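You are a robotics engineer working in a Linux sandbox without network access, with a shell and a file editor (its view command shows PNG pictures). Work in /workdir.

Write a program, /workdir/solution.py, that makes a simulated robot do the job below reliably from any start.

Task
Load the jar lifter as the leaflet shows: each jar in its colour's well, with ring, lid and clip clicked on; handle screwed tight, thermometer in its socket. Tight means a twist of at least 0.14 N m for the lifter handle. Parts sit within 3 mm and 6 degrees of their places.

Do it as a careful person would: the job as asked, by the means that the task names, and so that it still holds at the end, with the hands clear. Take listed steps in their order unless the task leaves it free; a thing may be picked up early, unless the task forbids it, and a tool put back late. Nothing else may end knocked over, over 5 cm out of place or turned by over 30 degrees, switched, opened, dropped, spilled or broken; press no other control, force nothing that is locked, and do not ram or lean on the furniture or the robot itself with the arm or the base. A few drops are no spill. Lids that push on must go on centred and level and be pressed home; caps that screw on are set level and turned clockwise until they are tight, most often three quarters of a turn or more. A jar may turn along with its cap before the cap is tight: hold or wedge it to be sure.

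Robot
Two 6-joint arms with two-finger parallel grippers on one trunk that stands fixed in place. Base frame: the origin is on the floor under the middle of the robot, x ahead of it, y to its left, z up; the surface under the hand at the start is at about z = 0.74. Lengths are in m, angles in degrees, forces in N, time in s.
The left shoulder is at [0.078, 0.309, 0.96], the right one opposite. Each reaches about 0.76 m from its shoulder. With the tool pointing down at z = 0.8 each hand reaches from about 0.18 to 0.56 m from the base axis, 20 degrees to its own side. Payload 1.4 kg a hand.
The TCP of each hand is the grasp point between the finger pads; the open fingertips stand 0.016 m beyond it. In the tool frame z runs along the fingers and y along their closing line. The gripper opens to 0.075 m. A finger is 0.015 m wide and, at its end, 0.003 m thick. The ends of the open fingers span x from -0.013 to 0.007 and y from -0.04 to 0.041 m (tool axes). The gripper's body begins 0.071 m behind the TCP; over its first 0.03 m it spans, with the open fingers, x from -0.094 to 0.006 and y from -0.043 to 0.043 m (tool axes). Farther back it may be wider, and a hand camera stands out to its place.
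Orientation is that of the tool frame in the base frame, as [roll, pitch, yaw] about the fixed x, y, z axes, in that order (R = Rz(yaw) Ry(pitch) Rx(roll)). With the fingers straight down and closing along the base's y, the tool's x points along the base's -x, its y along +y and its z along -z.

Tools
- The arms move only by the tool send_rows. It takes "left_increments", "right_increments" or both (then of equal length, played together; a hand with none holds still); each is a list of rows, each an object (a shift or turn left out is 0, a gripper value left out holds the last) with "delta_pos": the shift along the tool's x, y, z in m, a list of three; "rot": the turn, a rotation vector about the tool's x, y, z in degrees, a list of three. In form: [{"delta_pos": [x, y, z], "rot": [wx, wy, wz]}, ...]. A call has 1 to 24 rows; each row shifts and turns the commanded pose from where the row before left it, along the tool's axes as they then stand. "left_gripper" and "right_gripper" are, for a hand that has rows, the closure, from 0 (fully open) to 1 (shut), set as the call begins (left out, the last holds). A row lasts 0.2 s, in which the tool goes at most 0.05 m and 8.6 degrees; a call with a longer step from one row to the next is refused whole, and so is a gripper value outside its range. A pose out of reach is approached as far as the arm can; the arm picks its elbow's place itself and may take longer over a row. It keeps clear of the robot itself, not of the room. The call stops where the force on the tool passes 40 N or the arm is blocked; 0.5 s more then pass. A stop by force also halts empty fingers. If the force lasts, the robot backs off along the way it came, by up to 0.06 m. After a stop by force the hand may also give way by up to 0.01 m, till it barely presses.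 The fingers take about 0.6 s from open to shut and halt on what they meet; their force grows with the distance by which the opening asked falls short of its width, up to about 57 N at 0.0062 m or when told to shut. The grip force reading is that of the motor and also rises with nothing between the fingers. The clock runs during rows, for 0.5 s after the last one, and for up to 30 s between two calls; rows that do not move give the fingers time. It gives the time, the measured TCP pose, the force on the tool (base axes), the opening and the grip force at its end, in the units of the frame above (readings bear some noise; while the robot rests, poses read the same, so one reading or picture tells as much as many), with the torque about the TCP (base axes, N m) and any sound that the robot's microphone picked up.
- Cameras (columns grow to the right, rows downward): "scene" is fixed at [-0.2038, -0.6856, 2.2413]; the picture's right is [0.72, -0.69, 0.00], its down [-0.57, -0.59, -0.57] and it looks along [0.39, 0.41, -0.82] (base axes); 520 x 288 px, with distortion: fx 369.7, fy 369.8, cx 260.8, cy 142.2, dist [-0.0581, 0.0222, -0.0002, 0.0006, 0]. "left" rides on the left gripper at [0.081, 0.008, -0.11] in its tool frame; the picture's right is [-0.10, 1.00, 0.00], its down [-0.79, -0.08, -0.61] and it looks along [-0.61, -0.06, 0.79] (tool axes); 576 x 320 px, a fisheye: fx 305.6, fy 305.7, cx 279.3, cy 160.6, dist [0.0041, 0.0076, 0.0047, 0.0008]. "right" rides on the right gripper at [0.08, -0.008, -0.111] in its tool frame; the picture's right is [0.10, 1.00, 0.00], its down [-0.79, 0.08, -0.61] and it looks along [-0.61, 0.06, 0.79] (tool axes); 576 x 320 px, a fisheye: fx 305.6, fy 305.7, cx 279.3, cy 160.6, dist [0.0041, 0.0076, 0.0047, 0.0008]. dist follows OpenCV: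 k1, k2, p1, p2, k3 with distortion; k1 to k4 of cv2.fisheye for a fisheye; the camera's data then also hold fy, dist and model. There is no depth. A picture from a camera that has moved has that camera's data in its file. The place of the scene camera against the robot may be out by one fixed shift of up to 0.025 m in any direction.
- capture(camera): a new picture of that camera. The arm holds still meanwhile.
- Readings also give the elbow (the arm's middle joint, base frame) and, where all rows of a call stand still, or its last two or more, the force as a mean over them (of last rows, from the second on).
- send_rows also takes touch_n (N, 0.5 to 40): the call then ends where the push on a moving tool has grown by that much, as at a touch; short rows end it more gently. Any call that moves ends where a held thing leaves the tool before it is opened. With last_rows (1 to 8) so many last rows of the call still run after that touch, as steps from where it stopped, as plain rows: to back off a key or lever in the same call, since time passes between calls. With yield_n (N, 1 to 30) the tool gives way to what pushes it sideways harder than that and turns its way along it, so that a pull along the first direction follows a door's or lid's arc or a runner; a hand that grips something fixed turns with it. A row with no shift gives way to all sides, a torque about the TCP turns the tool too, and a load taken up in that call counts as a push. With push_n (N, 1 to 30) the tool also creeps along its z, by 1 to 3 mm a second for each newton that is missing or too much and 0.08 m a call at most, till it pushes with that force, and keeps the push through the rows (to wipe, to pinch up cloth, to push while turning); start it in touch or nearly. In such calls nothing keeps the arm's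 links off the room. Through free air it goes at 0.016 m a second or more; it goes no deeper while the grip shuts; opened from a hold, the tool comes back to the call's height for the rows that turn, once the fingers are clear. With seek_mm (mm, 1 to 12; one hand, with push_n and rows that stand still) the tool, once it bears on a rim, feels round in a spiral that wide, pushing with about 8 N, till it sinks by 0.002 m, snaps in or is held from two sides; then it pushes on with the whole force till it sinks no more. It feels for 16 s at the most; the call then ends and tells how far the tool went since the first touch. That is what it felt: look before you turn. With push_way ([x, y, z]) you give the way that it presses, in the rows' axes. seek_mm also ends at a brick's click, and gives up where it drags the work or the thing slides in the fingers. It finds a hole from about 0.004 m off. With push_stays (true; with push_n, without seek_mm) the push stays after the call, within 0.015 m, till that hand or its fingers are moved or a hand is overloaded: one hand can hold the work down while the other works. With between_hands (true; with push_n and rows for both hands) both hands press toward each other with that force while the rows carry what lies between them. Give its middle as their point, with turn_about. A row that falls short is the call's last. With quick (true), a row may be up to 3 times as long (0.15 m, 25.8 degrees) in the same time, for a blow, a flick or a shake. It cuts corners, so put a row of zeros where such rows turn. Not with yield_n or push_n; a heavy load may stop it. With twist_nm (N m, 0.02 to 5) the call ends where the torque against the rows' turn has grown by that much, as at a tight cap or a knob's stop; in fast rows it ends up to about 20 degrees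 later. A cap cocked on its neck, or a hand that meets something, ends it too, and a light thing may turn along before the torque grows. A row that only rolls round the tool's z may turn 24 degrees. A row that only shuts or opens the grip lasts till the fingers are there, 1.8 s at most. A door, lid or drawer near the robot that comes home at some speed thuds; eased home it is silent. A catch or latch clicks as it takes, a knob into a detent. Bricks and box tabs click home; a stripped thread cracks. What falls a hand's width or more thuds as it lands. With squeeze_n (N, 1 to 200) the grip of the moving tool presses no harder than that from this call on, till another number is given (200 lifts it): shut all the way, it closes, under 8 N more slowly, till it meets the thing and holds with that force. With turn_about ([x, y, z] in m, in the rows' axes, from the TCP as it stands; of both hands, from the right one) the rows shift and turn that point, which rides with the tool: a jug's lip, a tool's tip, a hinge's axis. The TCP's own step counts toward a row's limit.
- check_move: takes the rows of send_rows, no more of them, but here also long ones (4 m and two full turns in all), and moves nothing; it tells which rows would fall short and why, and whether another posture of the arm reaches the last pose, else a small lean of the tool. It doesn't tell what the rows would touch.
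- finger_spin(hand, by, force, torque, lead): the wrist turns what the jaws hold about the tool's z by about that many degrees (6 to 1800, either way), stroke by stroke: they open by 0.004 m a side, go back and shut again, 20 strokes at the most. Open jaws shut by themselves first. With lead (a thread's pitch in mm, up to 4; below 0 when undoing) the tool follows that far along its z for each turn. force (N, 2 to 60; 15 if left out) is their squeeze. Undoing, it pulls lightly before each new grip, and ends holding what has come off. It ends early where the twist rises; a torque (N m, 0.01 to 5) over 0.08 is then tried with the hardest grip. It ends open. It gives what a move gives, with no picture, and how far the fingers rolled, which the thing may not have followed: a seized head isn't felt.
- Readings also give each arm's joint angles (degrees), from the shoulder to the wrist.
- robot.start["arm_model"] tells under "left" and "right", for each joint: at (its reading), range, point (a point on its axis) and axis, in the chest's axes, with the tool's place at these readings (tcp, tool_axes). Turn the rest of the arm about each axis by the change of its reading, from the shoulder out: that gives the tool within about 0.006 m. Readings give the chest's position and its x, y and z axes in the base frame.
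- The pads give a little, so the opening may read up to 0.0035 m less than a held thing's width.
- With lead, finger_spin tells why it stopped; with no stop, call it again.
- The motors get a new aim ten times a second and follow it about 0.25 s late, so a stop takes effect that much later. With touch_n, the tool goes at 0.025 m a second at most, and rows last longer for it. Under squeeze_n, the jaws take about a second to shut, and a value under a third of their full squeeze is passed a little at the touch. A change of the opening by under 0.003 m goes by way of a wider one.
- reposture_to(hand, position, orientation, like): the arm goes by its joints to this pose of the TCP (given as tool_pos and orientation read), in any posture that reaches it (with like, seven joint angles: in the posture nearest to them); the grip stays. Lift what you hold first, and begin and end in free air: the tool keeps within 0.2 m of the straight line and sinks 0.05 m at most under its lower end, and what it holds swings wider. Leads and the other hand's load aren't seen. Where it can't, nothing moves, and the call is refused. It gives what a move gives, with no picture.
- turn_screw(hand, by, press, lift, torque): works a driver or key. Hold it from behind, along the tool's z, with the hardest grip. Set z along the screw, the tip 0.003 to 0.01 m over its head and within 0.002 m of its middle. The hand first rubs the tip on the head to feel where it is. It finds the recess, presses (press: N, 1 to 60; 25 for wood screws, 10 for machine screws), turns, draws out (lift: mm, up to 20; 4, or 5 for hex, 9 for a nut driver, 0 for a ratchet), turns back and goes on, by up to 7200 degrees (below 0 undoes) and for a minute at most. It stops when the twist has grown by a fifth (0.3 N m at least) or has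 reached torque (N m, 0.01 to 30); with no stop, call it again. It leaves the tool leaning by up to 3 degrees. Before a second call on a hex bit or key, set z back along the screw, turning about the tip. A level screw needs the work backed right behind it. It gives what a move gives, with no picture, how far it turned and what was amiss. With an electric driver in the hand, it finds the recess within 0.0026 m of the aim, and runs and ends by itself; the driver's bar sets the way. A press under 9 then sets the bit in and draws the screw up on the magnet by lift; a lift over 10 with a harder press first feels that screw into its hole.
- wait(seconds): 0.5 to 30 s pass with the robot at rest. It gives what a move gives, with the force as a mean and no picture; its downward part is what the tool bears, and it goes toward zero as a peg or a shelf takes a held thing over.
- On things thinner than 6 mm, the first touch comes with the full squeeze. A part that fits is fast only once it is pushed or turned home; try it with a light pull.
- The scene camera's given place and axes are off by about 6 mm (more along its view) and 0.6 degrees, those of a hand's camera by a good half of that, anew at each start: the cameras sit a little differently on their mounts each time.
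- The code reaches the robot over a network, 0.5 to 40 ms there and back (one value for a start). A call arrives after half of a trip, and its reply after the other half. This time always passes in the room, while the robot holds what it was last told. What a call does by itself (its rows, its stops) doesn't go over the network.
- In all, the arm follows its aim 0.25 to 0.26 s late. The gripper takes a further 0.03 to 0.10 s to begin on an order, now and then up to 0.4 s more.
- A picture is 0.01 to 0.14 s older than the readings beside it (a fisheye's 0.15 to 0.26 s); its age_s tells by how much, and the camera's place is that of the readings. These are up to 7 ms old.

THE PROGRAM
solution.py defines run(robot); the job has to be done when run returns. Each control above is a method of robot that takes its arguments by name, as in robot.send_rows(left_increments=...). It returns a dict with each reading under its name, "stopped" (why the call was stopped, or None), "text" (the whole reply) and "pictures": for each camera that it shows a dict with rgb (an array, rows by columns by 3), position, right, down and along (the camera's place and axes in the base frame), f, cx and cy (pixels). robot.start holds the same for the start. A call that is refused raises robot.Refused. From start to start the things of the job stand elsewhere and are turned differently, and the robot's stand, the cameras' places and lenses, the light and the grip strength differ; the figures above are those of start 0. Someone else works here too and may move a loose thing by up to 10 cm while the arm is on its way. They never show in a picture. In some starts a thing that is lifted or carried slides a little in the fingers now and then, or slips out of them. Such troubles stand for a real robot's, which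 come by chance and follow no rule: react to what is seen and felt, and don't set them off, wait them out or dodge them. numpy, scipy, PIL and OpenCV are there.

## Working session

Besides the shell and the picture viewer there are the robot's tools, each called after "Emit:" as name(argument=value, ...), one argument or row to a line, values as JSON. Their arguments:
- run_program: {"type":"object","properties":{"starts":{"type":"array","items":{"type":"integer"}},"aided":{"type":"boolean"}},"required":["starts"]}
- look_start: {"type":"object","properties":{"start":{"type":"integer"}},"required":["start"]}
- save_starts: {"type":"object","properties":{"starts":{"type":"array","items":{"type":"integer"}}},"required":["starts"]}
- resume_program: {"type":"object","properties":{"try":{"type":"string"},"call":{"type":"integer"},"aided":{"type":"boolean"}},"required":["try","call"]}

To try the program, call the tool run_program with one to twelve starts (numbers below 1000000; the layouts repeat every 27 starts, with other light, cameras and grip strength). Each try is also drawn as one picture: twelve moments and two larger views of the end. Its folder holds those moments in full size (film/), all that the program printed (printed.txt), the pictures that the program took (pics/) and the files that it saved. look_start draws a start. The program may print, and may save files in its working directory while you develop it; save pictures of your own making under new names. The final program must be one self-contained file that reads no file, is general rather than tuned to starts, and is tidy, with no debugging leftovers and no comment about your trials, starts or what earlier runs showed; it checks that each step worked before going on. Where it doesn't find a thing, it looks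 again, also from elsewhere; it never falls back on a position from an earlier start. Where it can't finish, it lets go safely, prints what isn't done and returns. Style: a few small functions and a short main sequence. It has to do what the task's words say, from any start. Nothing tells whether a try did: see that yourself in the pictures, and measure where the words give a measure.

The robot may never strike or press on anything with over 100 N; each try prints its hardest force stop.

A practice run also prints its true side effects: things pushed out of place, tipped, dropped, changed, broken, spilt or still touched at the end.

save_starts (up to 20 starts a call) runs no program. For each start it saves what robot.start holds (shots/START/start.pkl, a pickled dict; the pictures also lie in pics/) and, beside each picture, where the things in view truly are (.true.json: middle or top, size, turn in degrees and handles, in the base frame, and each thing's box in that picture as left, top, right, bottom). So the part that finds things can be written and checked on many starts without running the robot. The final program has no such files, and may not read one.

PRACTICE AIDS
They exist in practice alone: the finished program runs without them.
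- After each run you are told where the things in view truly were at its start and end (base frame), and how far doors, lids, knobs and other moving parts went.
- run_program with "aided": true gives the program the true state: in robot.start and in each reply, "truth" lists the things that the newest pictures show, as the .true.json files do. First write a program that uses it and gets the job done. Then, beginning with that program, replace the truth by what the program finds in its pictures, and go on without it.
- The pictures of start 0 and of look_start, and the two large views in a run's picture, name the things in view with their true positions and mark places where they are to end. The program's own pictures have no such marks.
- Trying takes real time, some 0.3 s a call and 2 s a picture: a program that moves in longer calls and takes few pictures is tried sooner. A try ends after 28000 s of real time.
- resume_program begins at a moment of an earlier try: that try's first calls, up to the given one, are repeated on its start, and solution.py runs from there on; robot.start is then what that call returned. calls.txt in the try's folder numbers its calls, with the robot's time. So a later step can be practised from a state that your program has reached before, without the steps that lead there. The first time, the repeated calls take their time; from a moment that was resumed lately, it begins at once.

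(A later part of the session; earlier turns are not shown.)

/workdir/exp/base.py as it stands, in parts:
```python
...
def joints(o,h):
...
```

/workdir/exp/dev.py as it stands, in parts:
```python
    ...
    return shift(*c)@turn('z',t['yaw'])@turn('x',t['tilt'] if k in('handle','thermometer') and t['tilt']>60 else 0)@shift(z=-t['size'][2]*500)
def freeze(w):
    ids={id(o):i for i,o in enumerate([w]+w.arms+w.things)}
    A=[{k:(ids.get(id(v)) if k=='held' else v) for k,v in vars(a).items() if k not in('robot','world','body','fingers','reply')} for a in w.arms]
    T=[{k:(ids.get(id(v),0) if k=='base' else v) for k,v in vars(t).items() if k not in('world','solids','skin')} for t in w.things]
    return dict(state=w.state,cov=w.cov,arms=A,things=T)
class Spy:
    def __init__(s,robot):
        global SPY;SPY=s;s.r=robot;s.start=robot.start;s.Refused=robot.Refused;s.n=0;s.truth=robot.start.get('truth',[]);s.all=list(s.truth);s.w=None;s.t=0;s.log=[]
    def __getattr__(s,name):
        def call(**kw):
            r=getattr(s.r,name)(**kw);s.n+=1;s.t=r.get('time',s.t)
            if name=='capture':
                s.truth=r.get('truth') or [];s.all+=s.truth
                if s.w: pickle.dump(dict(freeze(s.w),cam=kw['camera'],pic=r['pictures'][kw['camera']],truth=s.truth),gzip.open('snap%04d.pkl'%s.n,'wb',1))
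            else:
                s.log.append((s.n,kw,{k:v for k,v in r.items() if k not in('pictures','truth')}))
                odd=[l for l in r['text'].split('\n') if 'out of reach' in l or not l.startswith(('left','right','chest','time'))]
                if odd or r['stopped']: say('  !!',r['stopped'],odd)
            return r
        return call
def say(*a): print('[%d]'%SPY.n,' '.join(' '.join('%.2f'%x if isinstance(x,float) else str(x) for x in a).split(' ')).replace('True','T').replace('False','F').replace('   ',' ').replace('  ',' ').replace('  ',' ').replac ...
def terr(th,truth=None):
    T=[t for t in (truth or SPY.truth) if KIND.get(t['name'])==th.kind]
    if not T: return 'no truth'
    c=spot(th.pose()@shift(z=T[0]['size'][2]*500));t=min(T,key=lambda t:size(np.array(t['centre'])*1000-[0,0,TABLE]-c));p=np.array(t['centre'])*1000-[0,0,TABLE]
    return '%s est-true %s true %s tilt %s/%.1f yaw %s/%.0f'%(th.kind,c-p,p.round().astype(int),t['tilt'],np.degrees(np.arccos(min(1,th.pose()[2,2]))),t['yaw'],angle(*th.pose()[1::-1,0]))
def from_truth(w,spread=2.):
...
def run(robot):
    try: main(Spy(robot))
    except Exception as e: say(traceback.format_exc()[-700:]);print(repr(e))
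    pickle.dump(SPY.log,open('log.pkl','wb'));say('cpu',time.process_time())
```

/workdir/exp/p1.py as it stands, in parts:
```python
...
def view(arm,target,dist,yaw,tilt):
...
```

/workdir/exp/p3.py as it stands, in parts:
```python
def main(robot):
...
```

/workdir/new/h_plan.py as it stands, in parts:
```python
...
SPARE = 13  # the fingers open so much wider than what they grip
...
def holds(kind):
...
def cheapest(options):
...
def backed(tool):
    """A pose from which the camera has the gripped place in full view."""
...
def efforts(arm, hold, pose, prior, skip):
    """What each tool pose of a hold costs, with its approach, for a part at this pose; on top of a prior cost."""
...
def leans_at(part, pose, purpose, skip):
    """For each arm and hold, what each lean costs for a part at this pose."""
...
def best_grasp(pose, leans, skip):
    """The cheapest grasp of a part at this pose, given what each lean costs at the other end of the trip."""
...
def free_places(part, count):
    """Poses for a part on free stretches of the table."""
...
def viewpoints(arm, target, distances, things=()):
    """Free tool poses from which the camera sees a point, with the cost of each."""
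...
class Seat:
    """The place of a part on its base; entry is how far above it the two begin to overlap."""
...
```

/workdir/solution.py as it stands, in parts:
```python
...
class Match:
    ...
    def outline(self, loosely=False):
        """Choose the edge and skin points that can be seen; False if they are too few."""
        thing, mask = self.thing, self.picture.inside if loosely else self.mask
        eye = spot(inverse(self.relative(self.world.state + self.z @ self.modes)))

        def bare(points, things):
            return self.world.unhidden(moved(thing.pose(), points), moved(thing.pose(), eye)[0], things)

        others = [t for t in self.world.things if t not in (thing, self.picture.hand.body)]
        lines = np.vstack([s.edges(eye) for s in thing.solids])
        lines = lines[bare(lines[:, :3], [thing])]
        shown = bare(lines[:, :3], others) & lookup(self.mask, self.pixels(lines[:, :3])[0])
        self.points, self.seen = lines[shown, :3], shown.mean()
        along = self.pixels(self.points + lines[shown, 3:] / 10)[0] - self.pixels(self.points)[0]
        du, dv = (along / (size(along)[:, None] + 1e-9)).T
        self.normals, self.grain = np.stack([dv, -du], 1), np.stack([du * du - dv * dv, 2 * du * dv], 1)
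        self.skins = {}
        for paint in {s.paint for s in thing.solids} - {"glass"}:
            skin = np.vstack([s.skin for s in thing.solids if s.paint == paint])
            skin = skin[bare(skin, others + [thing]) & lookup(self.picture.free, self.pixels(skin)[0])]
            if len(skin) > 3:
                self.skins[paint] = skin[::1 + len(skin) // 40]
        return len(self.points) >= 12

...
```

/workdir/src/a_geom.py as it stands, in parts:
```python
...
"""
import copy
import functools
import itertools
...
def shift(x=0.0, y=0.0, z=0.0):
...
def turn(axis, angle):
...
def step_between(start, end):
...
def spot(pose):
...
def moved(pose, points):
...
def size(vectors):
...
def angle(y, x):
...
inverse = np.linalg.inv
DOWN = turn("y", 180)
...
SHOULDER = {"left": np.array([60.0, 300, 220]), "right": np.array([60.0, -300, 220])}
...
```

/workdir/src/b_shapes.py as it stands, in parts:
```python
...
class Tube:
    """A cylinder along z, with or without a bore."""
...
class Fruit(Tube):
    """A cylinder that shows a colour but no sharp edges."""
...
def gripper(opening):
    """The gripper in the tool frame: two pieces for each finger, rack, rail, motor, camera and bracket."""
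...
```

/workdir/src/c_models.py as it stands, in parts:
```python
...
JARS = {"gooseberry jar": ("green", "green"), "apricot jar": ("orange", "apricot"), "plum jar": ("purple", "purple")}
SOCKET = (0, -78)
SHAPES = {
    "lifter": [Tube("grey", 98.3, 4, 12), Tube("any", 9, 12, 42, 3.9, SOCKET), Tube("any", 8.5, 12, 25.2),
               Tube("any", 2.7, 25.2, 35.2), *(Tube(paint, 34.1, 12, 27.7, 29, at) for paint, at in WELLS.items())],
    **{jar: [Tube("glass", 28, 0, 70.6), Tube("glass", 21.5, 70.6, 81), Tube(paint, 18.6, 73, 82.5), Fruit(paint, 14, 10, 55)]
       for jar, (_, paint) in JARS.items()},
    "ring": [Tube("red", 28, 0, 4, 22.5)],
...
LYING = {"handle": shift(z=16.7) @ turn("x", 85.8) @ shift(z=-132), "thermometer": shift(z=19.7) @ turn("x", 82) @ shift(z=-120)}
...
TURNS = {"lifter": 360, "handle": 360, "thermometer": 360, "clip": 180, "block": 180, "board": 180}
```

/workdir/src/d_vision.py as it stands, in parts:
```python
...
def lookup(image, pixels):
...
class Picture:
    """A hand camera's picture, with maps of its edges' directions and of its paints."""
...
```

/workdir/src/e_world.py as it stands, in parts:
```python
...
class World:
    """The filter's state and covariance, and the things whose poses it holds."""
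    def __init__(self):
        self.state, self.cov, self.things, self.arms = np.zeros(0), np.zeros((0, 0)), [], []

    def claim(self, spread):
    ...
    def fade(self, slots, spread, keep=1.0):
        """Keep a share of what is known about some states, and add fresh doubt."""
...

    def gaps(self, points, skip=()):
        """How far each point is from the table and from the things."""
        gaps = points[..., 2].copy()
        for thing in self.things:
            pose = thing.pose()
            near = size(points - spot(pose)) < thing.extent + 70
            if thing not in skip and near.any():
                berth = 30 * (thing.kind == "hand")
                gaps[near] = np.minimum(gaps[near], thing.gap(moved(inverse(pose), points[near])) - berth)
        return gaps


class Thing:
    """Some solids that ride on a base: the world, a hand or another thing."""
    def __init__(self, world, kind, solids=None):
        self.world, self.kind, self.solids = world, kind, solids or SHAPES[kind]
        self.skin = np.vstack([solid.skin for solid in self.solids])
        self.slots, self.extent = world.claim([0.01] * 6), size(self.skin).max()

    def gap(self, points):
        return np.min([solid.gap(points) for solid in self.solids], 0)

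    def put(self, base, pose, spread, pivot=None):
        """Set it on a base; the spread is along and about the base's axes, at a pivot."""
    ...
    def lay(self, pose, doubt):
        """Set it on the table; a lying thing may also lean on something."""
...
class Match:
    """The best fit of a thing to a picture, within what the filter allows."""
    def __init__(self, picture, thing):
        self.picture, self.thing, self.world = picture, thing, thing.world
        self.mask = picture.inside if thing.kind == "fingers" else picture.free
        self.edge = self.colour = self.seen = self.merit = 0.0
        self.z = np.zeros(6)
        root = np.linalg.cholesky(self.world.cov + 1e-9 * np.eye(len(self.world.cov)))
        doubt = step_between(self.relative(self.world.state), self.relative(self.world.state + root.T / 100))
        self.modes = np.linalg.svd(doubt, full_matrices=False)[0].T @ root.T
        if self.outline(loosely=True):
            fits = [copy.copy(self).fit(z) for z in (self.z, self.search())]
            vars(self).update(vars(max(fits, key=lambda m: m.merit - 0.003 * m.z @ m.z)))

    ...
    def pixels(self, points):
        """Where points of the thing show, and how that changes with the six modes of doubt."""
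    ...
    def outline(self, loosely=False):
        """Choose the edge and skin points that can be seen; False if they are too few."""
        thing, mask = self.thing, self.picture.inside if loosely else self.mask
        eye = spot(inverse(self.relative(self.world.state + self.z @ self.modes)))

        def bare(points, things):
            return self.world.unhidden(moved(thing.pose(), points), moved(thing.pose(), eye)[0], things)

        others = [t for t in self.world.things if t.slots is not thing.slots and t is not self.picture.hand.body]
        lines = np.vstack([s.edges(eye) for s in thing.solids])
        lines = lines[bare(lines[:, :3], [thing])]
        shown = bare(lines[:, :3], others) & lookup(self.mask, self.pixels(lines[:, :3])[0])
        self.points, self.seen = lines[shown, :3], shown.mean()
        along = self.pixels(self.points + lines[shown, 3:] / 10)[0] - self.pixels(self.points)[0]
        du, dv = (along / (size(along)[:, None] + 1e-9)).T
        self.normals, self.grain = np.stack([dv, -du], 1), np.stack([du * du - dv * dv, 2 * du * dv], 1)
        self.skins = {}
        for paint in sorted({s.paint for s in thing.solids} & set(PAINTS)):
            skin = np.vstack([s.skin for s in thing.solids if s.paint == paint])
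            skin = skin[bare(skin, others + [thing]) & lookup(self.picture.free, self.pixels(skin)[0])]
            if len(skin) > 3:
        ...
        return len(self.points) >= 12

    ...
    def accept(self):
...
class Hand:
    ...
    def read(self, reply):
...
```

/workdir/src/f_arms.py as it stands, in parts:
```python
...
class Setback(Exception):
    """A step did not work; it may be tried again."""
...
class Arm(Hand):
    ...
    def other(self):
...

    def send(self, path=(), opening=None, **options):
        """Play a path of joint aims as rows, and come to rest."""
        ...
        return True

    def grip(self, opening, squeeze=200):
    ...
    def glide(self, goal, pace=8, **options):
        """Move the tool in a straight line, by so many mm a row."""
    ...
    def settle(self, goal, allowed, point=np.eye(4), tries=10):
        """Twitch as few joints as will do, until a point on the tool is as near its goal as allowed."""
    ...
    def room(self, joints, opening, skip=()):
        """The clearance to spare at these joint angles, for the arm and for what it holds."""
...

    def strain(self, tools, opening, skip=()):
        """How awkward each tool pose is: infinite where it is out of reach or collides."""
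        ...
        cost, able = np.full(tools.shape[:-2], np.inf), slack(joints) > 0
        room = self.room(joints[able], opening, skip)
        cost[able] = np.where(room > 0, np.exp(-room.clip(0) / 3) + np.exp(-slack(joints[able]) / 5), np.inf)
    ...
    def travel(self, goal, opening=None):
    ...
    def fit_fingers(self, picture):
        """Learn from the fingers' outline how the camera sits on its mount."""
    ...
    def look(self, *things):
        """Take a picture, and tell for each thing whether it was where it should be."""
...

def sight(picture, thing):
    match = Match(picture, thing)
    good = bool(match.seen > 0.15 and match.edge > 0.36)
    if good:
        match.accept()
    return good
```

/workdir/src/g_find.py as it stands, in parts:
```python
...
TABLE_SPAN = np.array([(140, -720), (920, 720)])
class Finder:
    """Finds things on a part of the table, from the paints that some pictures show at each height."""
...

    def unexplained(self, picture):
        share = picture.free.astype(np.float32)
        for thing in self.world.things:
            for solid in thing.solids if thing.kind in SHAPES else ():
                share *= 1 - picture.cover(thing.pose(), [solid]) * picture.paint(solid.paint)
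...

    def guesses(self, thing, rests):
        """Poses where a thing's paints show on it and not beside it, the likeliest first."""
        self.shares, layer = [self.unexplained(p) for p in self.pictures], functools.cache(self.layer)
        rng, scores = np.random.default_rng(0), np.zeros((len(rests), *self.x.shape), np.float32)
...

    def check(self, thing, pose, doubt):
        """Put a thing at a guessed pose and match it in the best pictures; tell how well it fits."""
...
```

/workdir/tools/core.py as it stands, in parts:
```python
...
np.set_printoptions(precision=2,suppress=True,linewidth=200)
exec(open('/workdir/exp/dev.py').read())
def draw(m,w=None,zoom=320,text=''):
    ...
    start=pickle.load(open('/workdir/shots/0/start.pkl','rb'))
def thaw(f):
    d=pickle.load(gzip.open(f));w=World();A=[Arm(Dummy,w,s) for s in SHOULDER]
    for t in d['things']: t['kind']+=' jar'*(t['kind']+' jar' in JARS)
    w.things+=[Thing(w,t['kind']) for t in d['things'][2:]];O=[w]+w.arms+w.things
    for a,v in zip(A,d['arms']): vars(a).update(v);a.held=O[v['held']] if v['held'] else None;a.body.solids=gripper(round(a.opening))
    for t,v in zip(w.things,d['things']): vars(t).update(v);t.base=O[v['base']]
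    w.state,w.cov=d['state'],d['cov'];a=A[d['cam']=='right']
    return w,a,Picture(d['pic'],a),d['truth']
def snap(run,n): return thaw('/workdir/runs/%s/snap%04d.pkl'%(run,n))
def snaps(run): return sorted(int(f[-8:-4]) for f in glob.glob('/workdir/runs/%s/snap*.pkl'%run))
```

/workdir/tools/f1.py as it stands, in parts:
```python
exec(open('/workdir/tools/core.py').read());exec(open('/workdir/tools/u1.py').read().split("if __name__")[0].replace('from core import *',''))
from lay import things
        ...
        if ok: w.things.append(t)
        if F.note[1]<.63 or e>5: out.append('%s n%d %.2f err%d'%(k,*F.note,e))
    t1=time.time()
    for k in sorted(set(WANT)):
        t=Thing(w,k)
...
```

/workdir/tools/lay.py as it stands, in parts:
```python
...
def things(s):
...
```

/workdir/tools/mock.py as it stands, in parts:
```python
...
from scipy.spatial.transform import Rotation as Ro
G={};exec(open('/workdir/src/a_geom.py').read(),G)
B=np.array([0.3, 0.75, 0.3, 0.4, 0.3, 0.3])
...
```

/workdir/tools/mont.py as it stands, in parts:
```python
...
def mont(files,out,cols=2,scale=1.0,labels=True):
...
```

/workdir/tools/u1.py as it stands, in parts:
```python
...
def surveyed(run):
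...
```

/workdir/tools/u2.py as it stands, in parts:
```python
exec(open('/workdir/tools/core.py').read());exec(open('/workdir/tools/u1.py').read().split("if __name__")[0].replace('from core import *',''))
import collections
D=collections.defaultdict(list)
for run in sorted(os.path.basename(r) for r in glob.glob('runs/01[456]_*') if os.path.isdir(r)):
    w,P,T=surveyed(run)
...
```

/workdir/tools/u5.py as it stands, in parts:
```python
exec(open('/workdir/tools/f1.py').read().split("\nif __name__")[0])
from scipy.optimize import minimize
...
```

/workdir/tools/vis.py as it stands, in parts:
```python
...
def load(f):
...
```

```bash
cd /workdir && mv new/h_plan.py src/ && rmdir new && python3 - <<'E'
s=open('src/a_geom.py').read().replace('import copy\n','import collections\nimport copy\n');open('src/a_geom.py','w').write(s)
s=open('src/e_world.py').read()
s=s.replace('''        self.state, self.cov, self.things, self.arms = np.zeros(0), np.zeros((0, 0)), [], []
''','''        self.state, self.cov, self.random = np.zeros(0), np.zeros((0, 0)), np.random.default_rng(0)
        self.arms, self.things = [], [Thing(self, "shelf").put(self, np.eye(4), 0.01)]
        self.stock = [Thing(self, kind).put(self, np.eye(4), 0.01) for kind in STOCK]
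        self.lifter = self.stock[0]

    def loose(self, kinds=STOCK):
        """The things that are known to stand or lie on the table."""
        return [thing for thing in self.things if thing.base is self and thing.kind in kinds]
''')
s=s.replace('''    def gaps(self, points, skip=()):
        """How far each point is from the table and from the things."""
        gaps = points[..., 2].copy()
''','''    def gaps(self, points, skip=(), floor=0):
        """How far each point is from the table and from the things."""
        gaps = points[..., 2] - floor
''')
s=s.replace('''    def gap(self, points):
        return np.min([solid''','''    def rides_on(self, thing):
        return self is thing or isinstance(self.base, Thing) and self.base.rides_on(thing)

    def gap(self, points):
        return np.min([solid''')
s=s.replace("if t.slots is not thing.slots and t is not self.picture.hand.body]","if t not in (thing, self.picture.hand.body)]")
s=s.replace('''

PLAY = ''','''

def sight(picture, thing):
    """Update the filter if a picture shows a thing; False if it plainly isn't there, None if it can't be told."""
    match = Match(picture, thing)
    if match.seen > 0.15 and match.merit > 0.42 and size(match.z) < 5.5:
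        match.accept()
        return True
    return False if match.seen > 0.6 else None


PLAY = ''')
open('src/e_world.py','w').write(s)
s=open('src/c_models.py').read()
s=s.rstrip()+'''
STOCK = ["lifter", *["ring"] * 3, "board", "block", *JARS, *["lid"] * 3, "handle", *["clip"] * 3, "thermometer"]

'''
open('src/c_models.py','w').write(s)
s=open('src/f_arms.py').read()
s=s[:s.index('def sight(')]
s=s.replace('''def strain(self, tools, opening, skip=()):''','''def strain(self, tools, opening, skip=(), berth=0):''').replace("room = self.room(joints[able], opening, skip)","room = self.room(joints[able], opening, skip) - berth")
s=s.replace('''    def send(self, path''','''    def grasp(self):
        """The pose of the held part in the tool's frame."""
        return inverse(self.pose()) @ self.held.pose()

    def send(self, path''')
open('src/f_arms.py','w').write(s)
s=open('src/g_find.py').read()
s=s.replace('''    def unexplained(self, picture):
        share = picture.free.astype(np.float32)
        for thing in self.world.things:
            for solid in thing.solids if thing.kind in SHAPES else ():''','''    def unexplained(self, picture, sought):
        share = picture.free.astype(np.float32)
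        for thing in self.world.things:
            for solid in thing.solids if thing.kind in STOCK and not thing.rides_on(sought) else ():''').replace("self.unexplained(p)","self.unexplained(p, thing)")
s=s[:s.index('    def check(')]+'''    def check(self, thing):
        """Match a thing in the pictures that show it best, and tell how well it fits."""
        skin, fits, weights = moved(thing.pose(), thing.skin), [0], [0.03]
        views = [(lookup(p.free, p.pixels(skin)).mean() ** 2 * 400 / size(skin - spot(p.camera)).mean(), p) for p in self.pictures]
        for worth, picture in sorted(views, key=lambda view: -view[0])[:3]:
            self.world.fade(picture.hand.play, PLAY, 0)
            match = Match(picture, thing)
            fits, weights = fits + [match.merit], weights + [worth * match.seen**2]
            if match.merit > 0.42:
                match.accept()
            elif match.seen > 0.8:
                break
        skin = moved(thing.pose(), thing.skin)
        gaps = self.world.gaps(skin, [t for t in self.world.things if t.rides_on(thing)], -5)
        return np.average(fits, weights=weights) * (np.mean(gaps < 0) < 0.12 and skin[:, 0].mean() > TABLE_SPAN[0, 0])

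    def find(self, thing, doubt=5):
        """Put a thing where it fits best, its known place first; False, with nothing changed, if it fits nowhere."""
        world, best, most = self.world, None, 0.52
        before = world.state, world.cov, dict(vars(thing))
        for n, pose in zip(range(20), itertools.chain([thing.pose()] * (thing in world.things), self.guesses(thing))):
            merit = self.check(thing.lay(pose, doubt + thing.extent / 25))
            if merit > most:
                best, most = (world.state, world.cov, dict(vars(thing))), merit
            world.state, world.cov, thing.__dict__ = *before[:2], dict(before[2])
            if most > 0.58 + 0.15 / (1 + n):
                break
        self.note = most
        if best:
            world.state, world.cov, thing.__dict__ = best
            world.things += [thing] * (thing not in world.things)
        return bool(best)

'''
s=s.replace('''    def guesses(self, thing, rests):
        """Poses where a thing's paints show on it and not beside it, the likeliest first."""
''','''    def guesses(self, thing):
        """Poses where a thing's paints show on it and not beside it, the likeliest first."""
        yaws = turn("z", np.arange(0, TURNS.get(thing.kind, 1), 5 if thing.extent > 70 else 12))
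        rests = shift(z=[20, 0]) if thing.kind == "ring" else yaws @ LYING.get(thing.kind, np.eye(4))
''')
open('src/g_find.py','w').write(s)
E
cat > src/i_look.py <<'E'

# --------------------------------------------------------------------------------- looking round

# Where the left hand goes to see its half of the table: x, y, z, yaw, tilt.
LOOKOUTS = np.array([(400, 70, 220, -15, 8), (250, 140, 250, -20, -3), (220, 380, 250, 15, -3),
                     (400, 440, 240, 20, 3), (470, 250, 220, -5, 10)])


def overview(world, stray):
    """Pictures of the whole table, from the lookouts or from places some way off them."""
    for arm in world.arms:
        for x, y, z, yaw, tilt in LOOKOUTS + stray * world.random.uniform([0, -50, 0, -20, 0], [50, 50, 20, 20, 12], (5, 5)):
            tool = shift(x, y * arm.sign, z) @ turn("z", yaw * arm.sign) @ turn("y", -tilt) @ DOWN
            if np.isfinite(arm.strain(tool[None], 75, berth=10)):
                arm.travel(tool, 0)
                yield arm.picture()
        arm.travel(arm.home)


def survey(world):
    """Find everything that stands on the table; look again from elsewhere while something is missing."""
    sought = [thing for thing in world.stock if thing.base is world]
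    for stray in (0.3, 1, 1):
        finder = Finder(world, list(overview(world, stray)))
        for thing in list(sought):
            if finder.find(thing):
                sought.remove(thing)
            elif thing in world.things and thing is not world.lifter:
                world.things.remove(thing)
        if not sought:
            return


def circle_lifter(arm, views):
    """View the lifter from these distances, yaws and tilts."""
    lifter = arm.world.lifter
    for n, (distance, yaw, tilt) in enumerate(views):
        away = spot(lifter.pose()) - SHOULDER[arm.side]
        tilts = tilt + np.clip((size(away[:2]) - 470) / 4, 0, 30) + np.arange(0, 30, 5)
        tools = shift(*spot(lifter.pose()) + [0, 0, 30]) @ turn("z", angle(away[1], away[0]) + yaw) @ turn("y", -tilts) @ DOWN @ shift(z=-distance)
        arm.travel(tools[np.isfinite(arm.strain(tools, 75)).argmax()], 75 * (n % 2))
        picture = arm.picture()
        arm.fit_fingers(picture)
        if not sight(picture, lifter):
            raise Setback("the lifter is not where it was")


def calibrate(world):
    """Find the lifter and learn both arms' errors on it; the last view shows that it has stayed put."""
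    for arm in world.arms:
        arm.travel(arm.home)
    found = (p for p in overview(world, 0.3) if Finder(world, [p]).find(world.lifter, 25))
    picture = next(found, None)
    if not picture:
        raise Setback("the lifter is nowhere to be seen")
    first = next(arm for arm in world.arms if arm.side == picture.hand.side)
    views = [(170, 0, 10), (130, 40, 8), (130, -40, 8), (130, 0, 30), (190, -15, -8), (100, 0, 3)]
    for arm, count in ((first, 6), (first.other, 6), (first, 1)):
        circle_lifter(arm, views[:count])
        arm.travel(arm.home)


def watch(arm, *things):
    """Look at these things, and see that they and their neighbours are where they should be."""
    picture, world = arm.picture(), arm.world
    near = [t for t in world.loose() if t not in things and size(spot(t.pose()) - spot(arm.pose())) < 200]
    for thing in (*things, *near):
        if sight(picture, thing) is False and thing.base is world:
            before = thing.pose()
            found = Finder(world, [picture], spot(before)[:2] + [[-260], [260]]).find(thing)
            if not found and thing in things or size(moved(thing.pose() - before, thing.skin)).max() > 12:
                raise Setback(f"the {thing.kind} is not where it was")


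def observe(arm, target, things):
    """Look at things from two places that are far apart."""
    tools, cost = viewpoints(arm, target, (220, 270, 320), things)
    if len(tools) == 0:
        raise Setback(f"the {arm.side} hand finds no place to look from")
    rays = spot(tools @ arm.lens) - target
    across = (np.eye(3) * size(rays)[:, None, None] ** 2 - rays[:, None] * rays[..., None]) * (250 / size(rays)[:, None, None] ** 2) ** 2
    cost = cost[:, None] + cost + np.trace(inverse(across[:, None] + across + np.eye(3) / 100)[..., :2, :2], 0, 2, 3)
    for n in np.unravel_index(cost.argmin(), cost.shape):
        arm.travel(tools[n], 75)
        arm.look(*things)

E
cat > src/j_skills.py <<'E'

# --------------------------------------------------------------------------------------- handling


def pick(part, grasp):
    arm, width = grasp.arm, grasp.hold.width
    arm.other.travel(arm.other.home)
    arm.travel(backed(part.pose() @ grasp.tool), width + SPARE)
    watch(arm, part)
    arm.glide(shift(z=20 if part.extent < 45 else 33) @ part.pose() @ grasp.tool)
    watch(arm, part)
    arm.glide(part.pose() @ grasp.tool, 4)
    arm.settle(part.pose() @ grasp.tool, [1.3, 1.3, 0.8, 2, 2, 3], tries=5)
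    arm.look(part)
    arm.grip(0, 20 if part.kind == "ring" else 200)
    if abs(arm.opening + 1 - width) > 3.5:
        raise Setback(f"the fingers missed the {part.kind}")
    centring = shift(y=-(inverse(arm.pose()) @ part.pose() @ grasp.tool)[1, 3])
    arm.held = part.put(arm, arm.pose() @ centring @ inverse(arm.pose()) @ part.pose(), [1.5, 0.4, 1.5, 1.5, 3, 1.5], arm.pose())
    arm.glide(shift(z=45) @ arm.pose(), 5)
    arm.look(part)


def spun(arm, pose, rise):
    """The spin about its axis at which the held part is easiest to bring to a pose from above."""
    spins = holds(arm.held.kind)[0].spins
    tools = shift(z=[0, rise / 2, rise])[:, None] @ pose @ spins @ inverse(arm.grasp())
    cost = arm.strain(tools, arm.opening + 9, (arm.held, arm.other.body), -3).sum(0) + (tools[0, :, 2, 1] / 0.3) ** 2
    if not np.isfinite(cost.min()):
        raise Setback(f"the {arm.held.kind} sits badly in the hand")
    return spins[cost.argmin()]


def release(arm, base, pose, spread):
    arm.send([arm.joints + arm.droop])
    arm.grip(min(75, arm.opening + 11))
    part, arm.held = arm.held.put(base, pose, spread), None
    arm.glide(shift(z=40) @ arm.pose(), 5)
    return part


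def put_down(arm, pose):
    pose = pose @ spun(arm, pose, 35)
    tool = pose @ inverse(arm.grasp())
    arm.travel(shift(z=35) @ tool)
    watch(arm, arm.held)
    arm.glide(shift(z=-1) @ pose @ inverse(arm.grasp()), 3, free=False)
    part = release(arm, arm.world, shift(*spot(arm.held.pose() - pose)[:2]) @ pose, 1)
    arm.glide(backed(tool))
    watch(arm, part.lay(part.pose(), 5))


def halfway(part, to_seat):
    """The best grasp and place for setting a part down where it can be taken to its seat."""
    from_table, options = leans_at(part, part.pose(), "carrying", [part]), [(np.inf, None, None)]
    for pose in free_places(part, 120) if any(np.isfinite(cost).any() for cost in from_table.values()) else ():
        onward = best_grasp(pose, to_seat, [part]).cost
        if onward < cheapest(options)[0]:
            there = {key: efforts(*key, pose, 0 * cost + key[1].carrying, [part]).min(0) for key, cost in from_table.items()}
            grasp = best_grasp(part.pose(), there, [part])
            options.append((onward + grasp.cost / 3, grasp, pose))
    return cheapest(options)

E
cat > exp/common.py <<'E'
def rel(part,seat): 
    e=step_between(seat,part.pose());return e
def start(robot):
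    for _ in range(4):
        w=World();robot.w=w;A=[Arm(robot,w,s) for s in SHOULDER]
        try: calibrate(w);break
        except Setback as e: say('SETBACK',e)
    survey(w);return w
E
python3 - <<'E'
s=open('/workdir/exp/dev.py').read()
a,b=s.index('def freeze'),s.index('class Spy')
s=s[:a]+'''def objects(w): return [w]+w.arms+[a.body for a in w.arms]+[a.fingers for a in w.arms]+w.things[:1]+w.stock
def freeze(w):
    O=objects(w);ids={id(o):i for i,o in enumerate(O)}
    A=[{k:(ids.get(id(v)) if k=='held' else v) for k,v in vars(a).items() if k not in('robot','world','body','fingers','reply')} for a in w.arms]
    T=[{k:(ids.get(id(v),0) if k=='base' else v) for k,v in vars(t).items() if k not in('world','solids','skin')} for t in O[3:]]
    return dict(state=w.state,cov=w.cov,arms=A,all=T,known=[ids[id(t)] for t in w.things],rng=w.random.bit_generator.state)
def unfreeze(d,robot):
    w=World();A=[Arm(robot,w,s) for s in SHOULDER];O=objects(w)
    for a,v in zip(A,d['arms']): vars(a).update(v);a.held=O[v['held']] if v['held'] else None;a.body.solids=gripper(round(a.opening))
    for t,v in zip(O[3:],d['all']): vars(t).update(v);t.base=O[v['base']]
    w.state,w.cov,w.things=d['state'],d['cov'],[O[i] for i in d['known']];w.random.bit_generator.state=d['rng'];return w
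def nm(a):
    if isinstance(a,Thing): return a.kind+('%d'%(a.world.stock.index(a)%3) if a.kind in('ring','lid','clip') else '')
    if isinstance(a,Hand): return a.side[0].upper()
    if isinstance(a,Picture): return 'pic'+nm(a.hand)
    if isinstance(a,Grasp): return '<%s w%d lean%.0f c%.1f>'%(nm(a.arm),a.hold.width,angle(-a.tool[2,0],-a.tool[2,2]),a.cost)
    if isinstance(a,Seat): return '['+a.name+']'
    if isinstance(a,np.ndarray): return str(spot(a).round().astype(int)) if a.shape==(4,4) else str(a) if a.size<9 else '..'
    if isinstance(a,(list,tuple)): return '('+' '.join(map(nm,a))+')' if len(a)<6 else '..'
    return '%.2f'%a if isinstance(a,float) else str(a) if isinstance(a,(int,str,bool,np.bool_,type(None))) else ''
def traced(f):
    def g(*a,**k):
        say('>',f.__name__,*map(nm,a))
        try: r=f(*a,**k)
        except Setback as e:
            if not hasattr(e,'told'): e.told=1;say('SETBACK',f.__name__,e)
            raise
        if r is not None: say('<',f.__name__,nm(r))
        return r
    return g
def instrument():
    G=globals()
    for n in 'calibrate survey pick put_down observe align insert screw rake recover halfway release lower inspect peck stroke clear_way'.split():
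        if n in G: G[n]=traced(G[n])
    find,sight0,init=Finder.find,sight,Match.__init__;last=[0]
    def init2(s,*a): init(s,*a);last[0]=s
    def find2(s,t,*a): r=find(s,t,*a);say('find',nm(t),r,'%.2f'%last[0].merit if last[0] else '',terr(t,SPY.all[-200:]) if r else '');return r
    def sight2(p,t):
        b=t.pose();r=sight0(p,t);m=last[0]
        if m.seen>.1: say(' see',nm(p.hand),nm(t),r,'m%.2f c%.2f s%.2f z%.1f'%(m.merit,m.colour,m.seen,size(m.z)),step_between(b,t.pose())[:5],terr(t))
        return r
    Finder.find,G['sight'],Match.__init__=find2,sight2,init2
'''+s[b:]
s=s.replace("if not T: return 'no truth'","if not T: return nm(th.pose())")
s=s.replace("return '%s est-true %s true %s tilt %s/%.1f yaw %s/%.0f'%(th.kind,c-p,p.round().astype(int),t['tilt'],np.degrees(np.arccos(min(1,th.pose()[2,2]))),t['yaw'],angle(*th.pose()[1::-1,0]))","return 'err%s at%s t%s/%.1f y%.0f'%(c-p,p.round().astype(int),t['tilt'],np.degrees(np.arccos(min(1,th.pose()[2,2]))),t['yaw'])")
s=s.replace("    try: main(Spy(robot))","    instrument()\n    try: main(Spy(robot))")
open('/workdir/exp/dev.py','w').write(s)
s=open('/workdir/tools/core.py').read()
a,b=s.index('def thaw'),s.index('def snap(')
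s=s[:a]+'''def thaw(f):
    d=pickle.load(gzip.open(f))
    if 'all' in d: w=unfreeze(d,Dummy)
    else:
        w=World();A=[Arm(Dummy,w,s) for s in SHOULDER]
        for t in d['things']: t['kind']+=' jar'*(t['kind']+' jar' in JARS)
        w.things=w.things[1:]+[Thing(w,t['kind']) for t in d['things'][2:]];O=[w]+w.arms+w.things
        for a,v in zip(A,d['arms']): vars(a).update(v);a.held=O[v['held']] if v['held'] else None;a.body.solids=gripper(round(a.opening))
        for t,v in zip(w.things,d['things']): vars(t).update(v);t.base=O[v['base']]
        w.state,w.cov=d['state'],d['cov'];w.lifter=next(t for t in w.things if t.kind=='lifter')
    a=w.arms[d['cam']=='right'];return w,a,Picture(d['pic'],a),d['truth']
'''+s[b:]
open('/workdir/tools/core.py','w').write(s)
s=open('/workdir/tools/f1.py').read().replace("F.note[1]","F.note").replace("'%s n%d %.2f err%d'%(k,*F.note,e)","'%s %.2f err%d'%(k,F.note,e)").replace("if F.find(t): out.append('FALSE %s %.2f %s'%(k,F.note,spot(t.pose())))","if F.find(t) or F.note>.53: out.append('FALSE %s %.2f %s'%(k,F.note,spot(t.pose())))").replace("    t1=time.time()\n","    t1=time.time();pickle.dump([(t.kind,t.pose()) for t in w.things[1:]],open('view/lay%d.pkl'%(int(run.split('start')[1])%27),'wb'))\n")
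open('/workdir/tools/f1.py','w').write(s)
E
python3 -m cProfile -s tottime tools/f1.py 016_start40 | head -30
```

```text
         693270 function calls (678526 primitive calls) in 1.615 seconds

   Ordered by: internal time

   ncalls  tottime  percall  cumtime  percall filename:lineno(function)
    64/61    0.180    0.003    0.187    0.003 {built-in method _imp.create_dynamic}
    10493    0.126    0.000    0.126    0.000 {method 'reduce' of 'numpy.ufunc' objects}
      259    0.107    0.000    0.107    0.000 {method 'decompress' of 'zlib._ZlibDecompressor' objects}
       11    0.105    0.010    0.418    0.038 d_vision.py:32(__init__)
1427/1346    0.083    0.000    0.203    0.000 {method 'read' of '_io.BufferedReader' objects}
      364    0.052    0.000    0.052    0.000 {built-in method marshal.loads}
     9878    0.041    0.000    0.070    0.000 _linalg.py:2623(norm)
      252    0.040    0.000    0.121    0.000 b_shapes.py:14(line)
       33    0.034    0.001    0.059    0.002 d_vision.py:39(<genexpr>)
       51    0.025    0.000    0.025    0.000 {built-in method builtins.compile}
       22    0.024    0.001    0.024    0.001 {Sobel}
     1426    0.021    0.000    0.034    0.000 function_base.py:26(linspace)
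       28    0.016    0.001    0.172    0.006 {built-in method _pickle.load}
       22    0.016    0.001    0.017    0.001 _shape_base_impl.py:676(dstack)
       21    0.016    0.001    0.192    0.009 b_shapes.py:67(__init__)
 1292/114    0.015    0.000    0.028    0.000 _compiler.py:37(_compile)
       11    0.015    0.001    0.015    0.001 {GaussianBlur}
    64/26    0.015    0.000    0.428    0.016 {built-in method _imp.exec_dynamic}
      364    0.012    0.000    0.064    0.000 <frozen importlib._bootstrap_external>:779(_compile_bytecode)
  701/114    0.012    0.000    0.031    0.000 _parser.py:511(_parse)
      722    0.012    0.000    0.012    0.000 {built-in method _io.open_code}
69057/67735    0.011    0.000    0.012    0.000 {built-in method builtins.len}
  605/567    0.011    0.000    0.043    0.000 {built-in method builtins.__build_class__}
    48379    0.011    0.000    0.012    0.000 {built-in method builtins.isinstance}
      240    0.010    0.000    0.011    0.000 {built-in method builtins.eval}
```

```bash
cd /workdir && python3 tools/f1.py 016_start40 2>&1 | tail -8
```

```text
                    ~~~~~~^^^
  File "/workdir/src/g_find.py", line 74, in find
    for n, pose in zip(range(20), itertools.chain([thing.pose()] * (thing in world.things), self.guesses(thing))):
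                                                   ~~~~~~~~~~^^
  File "/workdir/src/e_world.py", line 85, in pose
    return self.base.pose(state) @ nudged(self.pivot, state[..., self.slots]) @ self.place
           ^^^^^^^^^
AttributeError: 'Thing' object has no attribute 'base'
```

```bash
cd /workdir && python3 - <<'E'
s=open('src/e_world.py').read()
s=s.replace('[Thing(self, "shelf").put(self, np.eye(4), 0.01)]','[Thing(self, "shelf")]').replace('Thing(self, kind).put(self, np.eye(4), 0.01)','Thing(self, kind)')
s=s.replace("size(self.skin).max()\n","size(self.skin).max()\n        self.base, self.pivot, self.place = world, np.eye(4), np.eye(4)\n")
open('src/e_world.py','w').write(s)
E
python3 -m cProfile -s tottime tools/f1.py 016_start40 2>&1| head -22 | cut -c1-150
```

```text
016_start40 43s board 0.52 err999 | apricot jar 0.52 err999 | plum jar 0.62 err2 | FALSE board 0.54 [ 340.6 -300.9   -0.0]
         51126086 function calls (50823244 primitive calls) in 151.930 seconds

   Ordered by: internal time

   ncalls  tottime  percall  cumtime  percall filename:lineno(function)
  1111392   14.234    0.000   14.234    0.000 {method 'reduce' of 'numpy.ufunc' objects}
   179713   10.192    0.000   28.066    0.000 b_shapes.py:42(passed)
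   226038    7.709    0.000   21.708    0.000 a_geom.py:36(nudged)
    13894    7.257    0.001   10.048    0.001 d_vision.py:24(lookup)
      260    4.955    0.019   17.417    0.067 g_find.py:14(unexplained)
    96385    4.491    0.000   10.478    0.000 b_shapes.py:81(passed)
   860684    4.372    0.000    4.622    0.000 _methods.py:98(_clip)
   718852    3.669    0.000    9.311    0.000 b_shapes.py:46(<genexpr>)
      418    3.593    0.009   20.694    0.050 e_world.py:146(search)
   457592    3.467    0.000    4.027    0.000 shape_base.py:380(stack)
   364632    3.256    0.000    7.607    0.000 _linalg.py:2623(norm)
   187802    3.184    0.000    6.177    0.000 _linalg.py:557(inv)
   419434    3.131    0.000   19.889    0.000 a_geom.py:20(shift)
   184957    3.111    0.000    3.806    0.000 a_geom.py:53(moved)
    36631    2.709    0.000    6.346    0.000 d_vision.py:48(project)
   769864    2.689    0.000    4.066    0.000 numeric.py:1420(normalize_axis_tuple)
```

```bash
cd /workdir && python3 - <<'E'
s=open('src/g_find.py').read()
s=s.replace("np.mean(gaps < 0) < 0.12","np.mean(gaps < 2) < 0.5")
open('src/g_find.py','w').write(s)
s=open('src/e_world.py').read()
s=s.replace('''        others = [t for t in self.world.things if t not in (thing, self.picture.hand.body)]
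''','').replace("others)","self.screens)").replace("others + [thing]","self.screens + [thing]")
s=s.replace('''        if self.outline(loosely=True):''','''        ray = np.linspace(spot(picture.camera), spot(thing.pose()), 20)
        self.screens = [t for t in self.world.things if t not in (thing, picture.hand.body)
                        and np.min(size(ray - spot(t.pose())) - np.linspace(10, 10 + thing.extent, 20)) < t.extent]
        if self.outline(loosely=True):''')
open('src/e_world.py','w').write(s)
E
cat > tools/f3.py <<'E'
exec(open('/workdir/tools/f1.py').read().split("\nif __name__")[0])
ims=[]
for arg in sys.argv[1:]:
    run,k=arg.split(':');w,P,T=surveyed(run);t=next(t for t in w.things if t.kind.startswith(k));t.lay(t.pose(),2)
    M=sorted([Match(p,t) for p in P],key=lambda m:-m.seen**2/size(spot(m.picture.camera)-spot(t.pose())))[:3]
    ims+=[draw(m,zoom=210) for m in M]
mont(ims,'view/a.png',9)
E
python3 tools/f3.py 016_start40:apr 016_start53:plum 016_start43:plum 016_start49:goose 016_start27:goose 016_start31:plum
```

```text
(no output)
```

View /workdir/view/a.png

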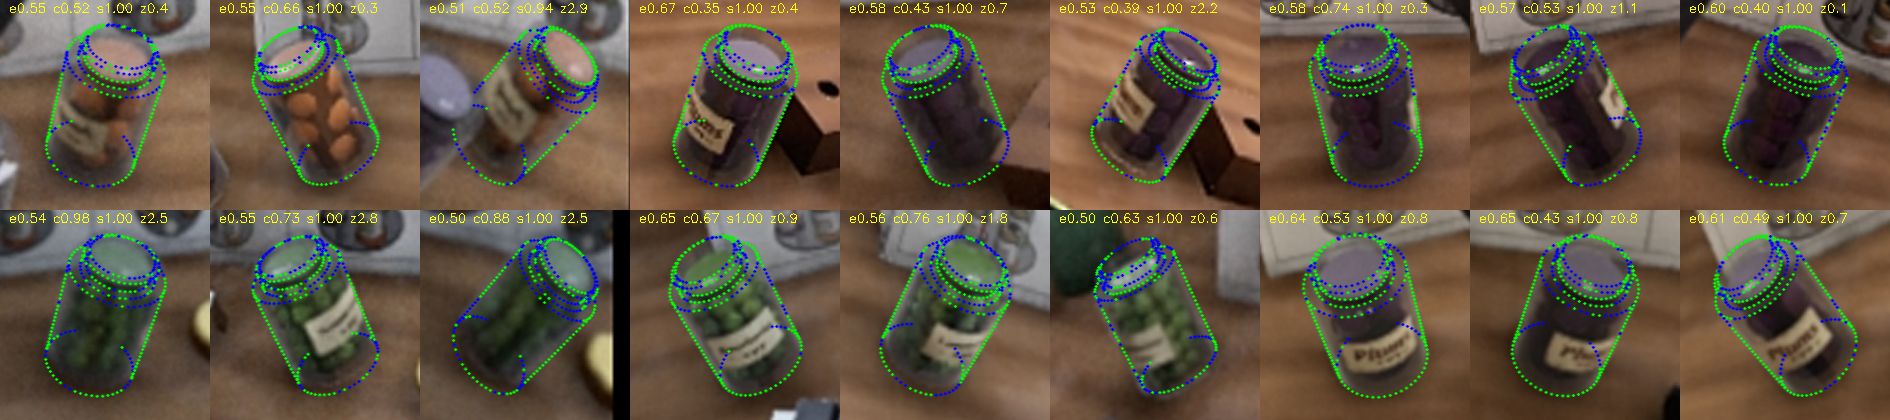

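```bash
cd /workdir && cat > tools/f4.py <<'E'
exec(open('/workdir/tools/f1.py').read().split("\nif __name__")[0])
V={'old':lambda p:SHAPES['plum jar'][:2]+[Tube(p,18.6,73,82.5),Fruit(p,14,10,55)],
'a':lambda p:[Tube('glass',28,0,70.6),Fruit('any',21.5,2,81),Tube(p,18.6,80,82.5),Fruit(p,22,10,55)],
'b':lambda p:[Tube('glass',28,0,70.6),Tube('any',21.5,50,81),Tube(p,18.6,78,82.5),Fruit(p,23,2,60)],
'c':lambda p:[Tube('glass',28,0,70.6),Tube(p,18.6,50,82.5),Fruit(p,21,2,60)],
'd':lambda p:[Tube('glass',28,0,70.6),Tube(p,18.6,73,82.5),Fruit(p,21,2,60)],
'e':lambda p:[Tube('glass',28,0,70.6),Tube('glass',21.5,50,81),Tube(p,18.6,50,82.5),Fruit(p,23,2,60)]}
R={k:[] for k in V}
for run in ['016_start%d'%n for n in (40,53,43,49,27,31,39,48)]:
    w,P,T=surveyed(run)
    for t in [t for t in w.things if t.kind in JARS]:
        P0=t.pose()
        for p in P:
            if lookup(p.free,p.pixels(moved(P0,t.skin))).mean()<.9 or size(spot(P0)-spot(p.camera))>520: continue
            d=np.random.normal(0,3,2)
            for k,f in V.items():
                t.solids=f(JARS[t.kind][1]);t.lay(shift(*d)@P0,5);m=Match(p,t);R[k].append((m.edge,m.colour,size(spot(t.pose(w.state+m.z@m.modes))-spot(P0))))
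for k,v in R.items(): v=np.array(v);print(k,len(v),(np.percentile(v[:,0],[5,25,50])*100),np.percentile(v[:,1],[5,50])*100,np.percentile(v[:,2],[50,75,90,97]))
E
python3 tools/f4.py
```

```text
old 55 [56.7 63.1 68.2] [41.6 70.6] [1.9 2.7 3.8 6.0]
a 55 [60.8 65.4 71.0] [31.2 59.1] [2.5 5.0 7.5 8.3]
b 55 [56.1 62.1 67.0] [24.5 50.6] [2.3 3.9 6.0 7.3]
c 55 [58.5 65.3 71.3] [32.8 63.1] [2.1 3.8 5.1 8.3]
d 55 [62.0 69.9 74.6] [32.4 60.2] [1.8 2.6 3.5 4.3]
e 55 [54.9 60.9 69.4] [30.4 54.7] [2.1 3.3 5.5 8.4]
```

```bash
cd /workdir && python3 - <<'E'
s=open('src/c_models.py').read()
s=s.replace('''Tube("glass", 21.5, 70.6, 81), Tube(paint, 18.6, 73, 82.5), Fruit(paint, 14, 10, 55)]
       for''','''Tube(paint, 18.6, 73, 82.5), Fruit(paint, 18, 2, 60)] for''')
open('src/c_models.py','w').write(s)
E
cat > exp/p4.py <<'E'
def ft(a): return np.array(a.reply.get(a.side+'_mean force',a.reply[a.side+'_force'])),np.array(a.reply[a.side+'_torque'])*100
def fetch(w,seat):
    for _ in range(6):
      try:
        part=w.loose([seat.kind])[0];to_seat=leans_at(part,seat.pose(),'fitting',[part]);g=best_grasp(part.pose(),to_seat,[part]);say('direct',nm(g))
        c,g1,pose=halfway(part,to_seat) if g.cost>2 else (np.inf,0,0)
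        if c+.8<g.cost: pick(part,g1);put_down(g1.arm,pose)
        elif np.isfinite(g.cost): pick(part,g);return g.arm
        else: return None
      except Setback as e:
        for a in w.arms:
            if a.held: a.held.put(w,a.held.pose(),1);w.things.remove(a.held);a.held=None
            a.glide(shift(z=30)@a.pose());a.travel(a.home)
        survey(w)
def main(robot):
    w=start(robot);L=w.lifter
    for seat in Seat('handle','handle',L,shift(z=25.2),10),Seat('thermometer','thermometer',L,shift(*SOCKET,25),17):
        a=fetch(w,seat)
        if not a: continue
        part=a.held;o=a.other;spin=spun(a,seat.pose(),seat.entry+25);S=lambda up=0:seat.pose()@spin@shift(z=up);tool=lambda up:S(up)@inverse(a.grasp());T=[L,part];E=seat.entry
        a.travel(tool(E+25));a.glide(tool(E+10),4);w.fade(part.slots,[1,.1,1,.3,2,.3]);a.look(*T)
        observe(o,spot(S(E+15)),T)
        for n in range(7):
            for k in range(6):
                a.settle(tool(E+2.5),[.5,.5,1.2,1.5,1.5,5],a.grasp(),4);o.look(*T);say('HOVER',rel(part,S()))
                if size(rel(part,S())[:2])<.7: break
            a.glide(tool(E-1.5),.7,free=False);say('TOUCH',rel(part,S()),*ft(a));o.look(*T);say('TOUCH seen',rel(part,S()))
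            a.glide(tool(E-7),1,free=False);say('DOWN',rel(part,S()),*ft(a));o.look(*T);say('DOWN seen',rel(part,S()))
            if rel(part,S())[2]<E-4.5: break
            if part.kind=='handle':
                for ang in (15,30,45): a.glide(S(E-5)@turn('z',-ang)@inverse(a.grasp()),3,free=False);say('TURN',rel(part,S()),*ft(a))
                o.look(*T);a.glide(shift(z=8)@a.pose(),1,free=False);o.look(*T);say('PULL',rel(part,S()),*ft(a))
                if rel(part,S())[2]<E+1.5: break
            a.glide(tool(E+6),2)
        else: return
        if part.kind=='thermometer':
            for up in(6,0,-6,-12,-18): a.glide(tool(up),1,free=False);say('DOWN',up,rel(part,S()),*ft(a))
            o.look(*T);say('seen',rel(part,S()))
        up=rel(part,S())[2];a.send([a.joints+a.droop]);a.grip(50);g=inverse(part.pose())@a.pose();a.held=None;part.put(L,part.pose(),[1,1,2,1,1,.01]);o.look(*T);say('RELEASED',rel(part,S()))
        if part.kind=='handle':
            for n in range(14):
                g0=S(up)@turn('z',25)@g;a.glide(g0,6);a.settle(g0,[1,1,2,2,2,4],tries=4);a.grip(0,12);out=[]
                for ang in range(10,-60,-15): a.glide(S(up-1)@turn('z',ang)@g,5,free=False);out.append(int(ft(a)[1][2]))
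                say('STROKE',out,ft(a)[0],a.reply[a.side+'_finger_force']);a.send([a.joints+a.droop]);a.grip(50);o.look(*T);up=rel(part,S())[2];say('UP',up)
                if sorted(np.abs(out))[-3]>14: break
        a.glide(shift(z=40)@a.pose());o.travel(o.home);a.travel(a.home)
E
./mk exp/p4.py; python3 tools/mock.py 13; tail -5 /tmp/mock/log.txt; python3 -m pyflakes solution.py 2>&1 | head
```

```text
IndexError('list index out of range')
mock ok 274 891.2999999999984
 part=w.loose([seat.kind])[0];to_seat=leans_at(part,seat.pose(),'fitting',[part]);g=best_grasp(part.pose(),to_seat,[part]);say('direct',nm(g))
 ~~~~~~~~~~~~~~~~~~~~^^^
IndexError: list index out of range

[274] cpu 145.38
python3.13: No module named pyflakes
```

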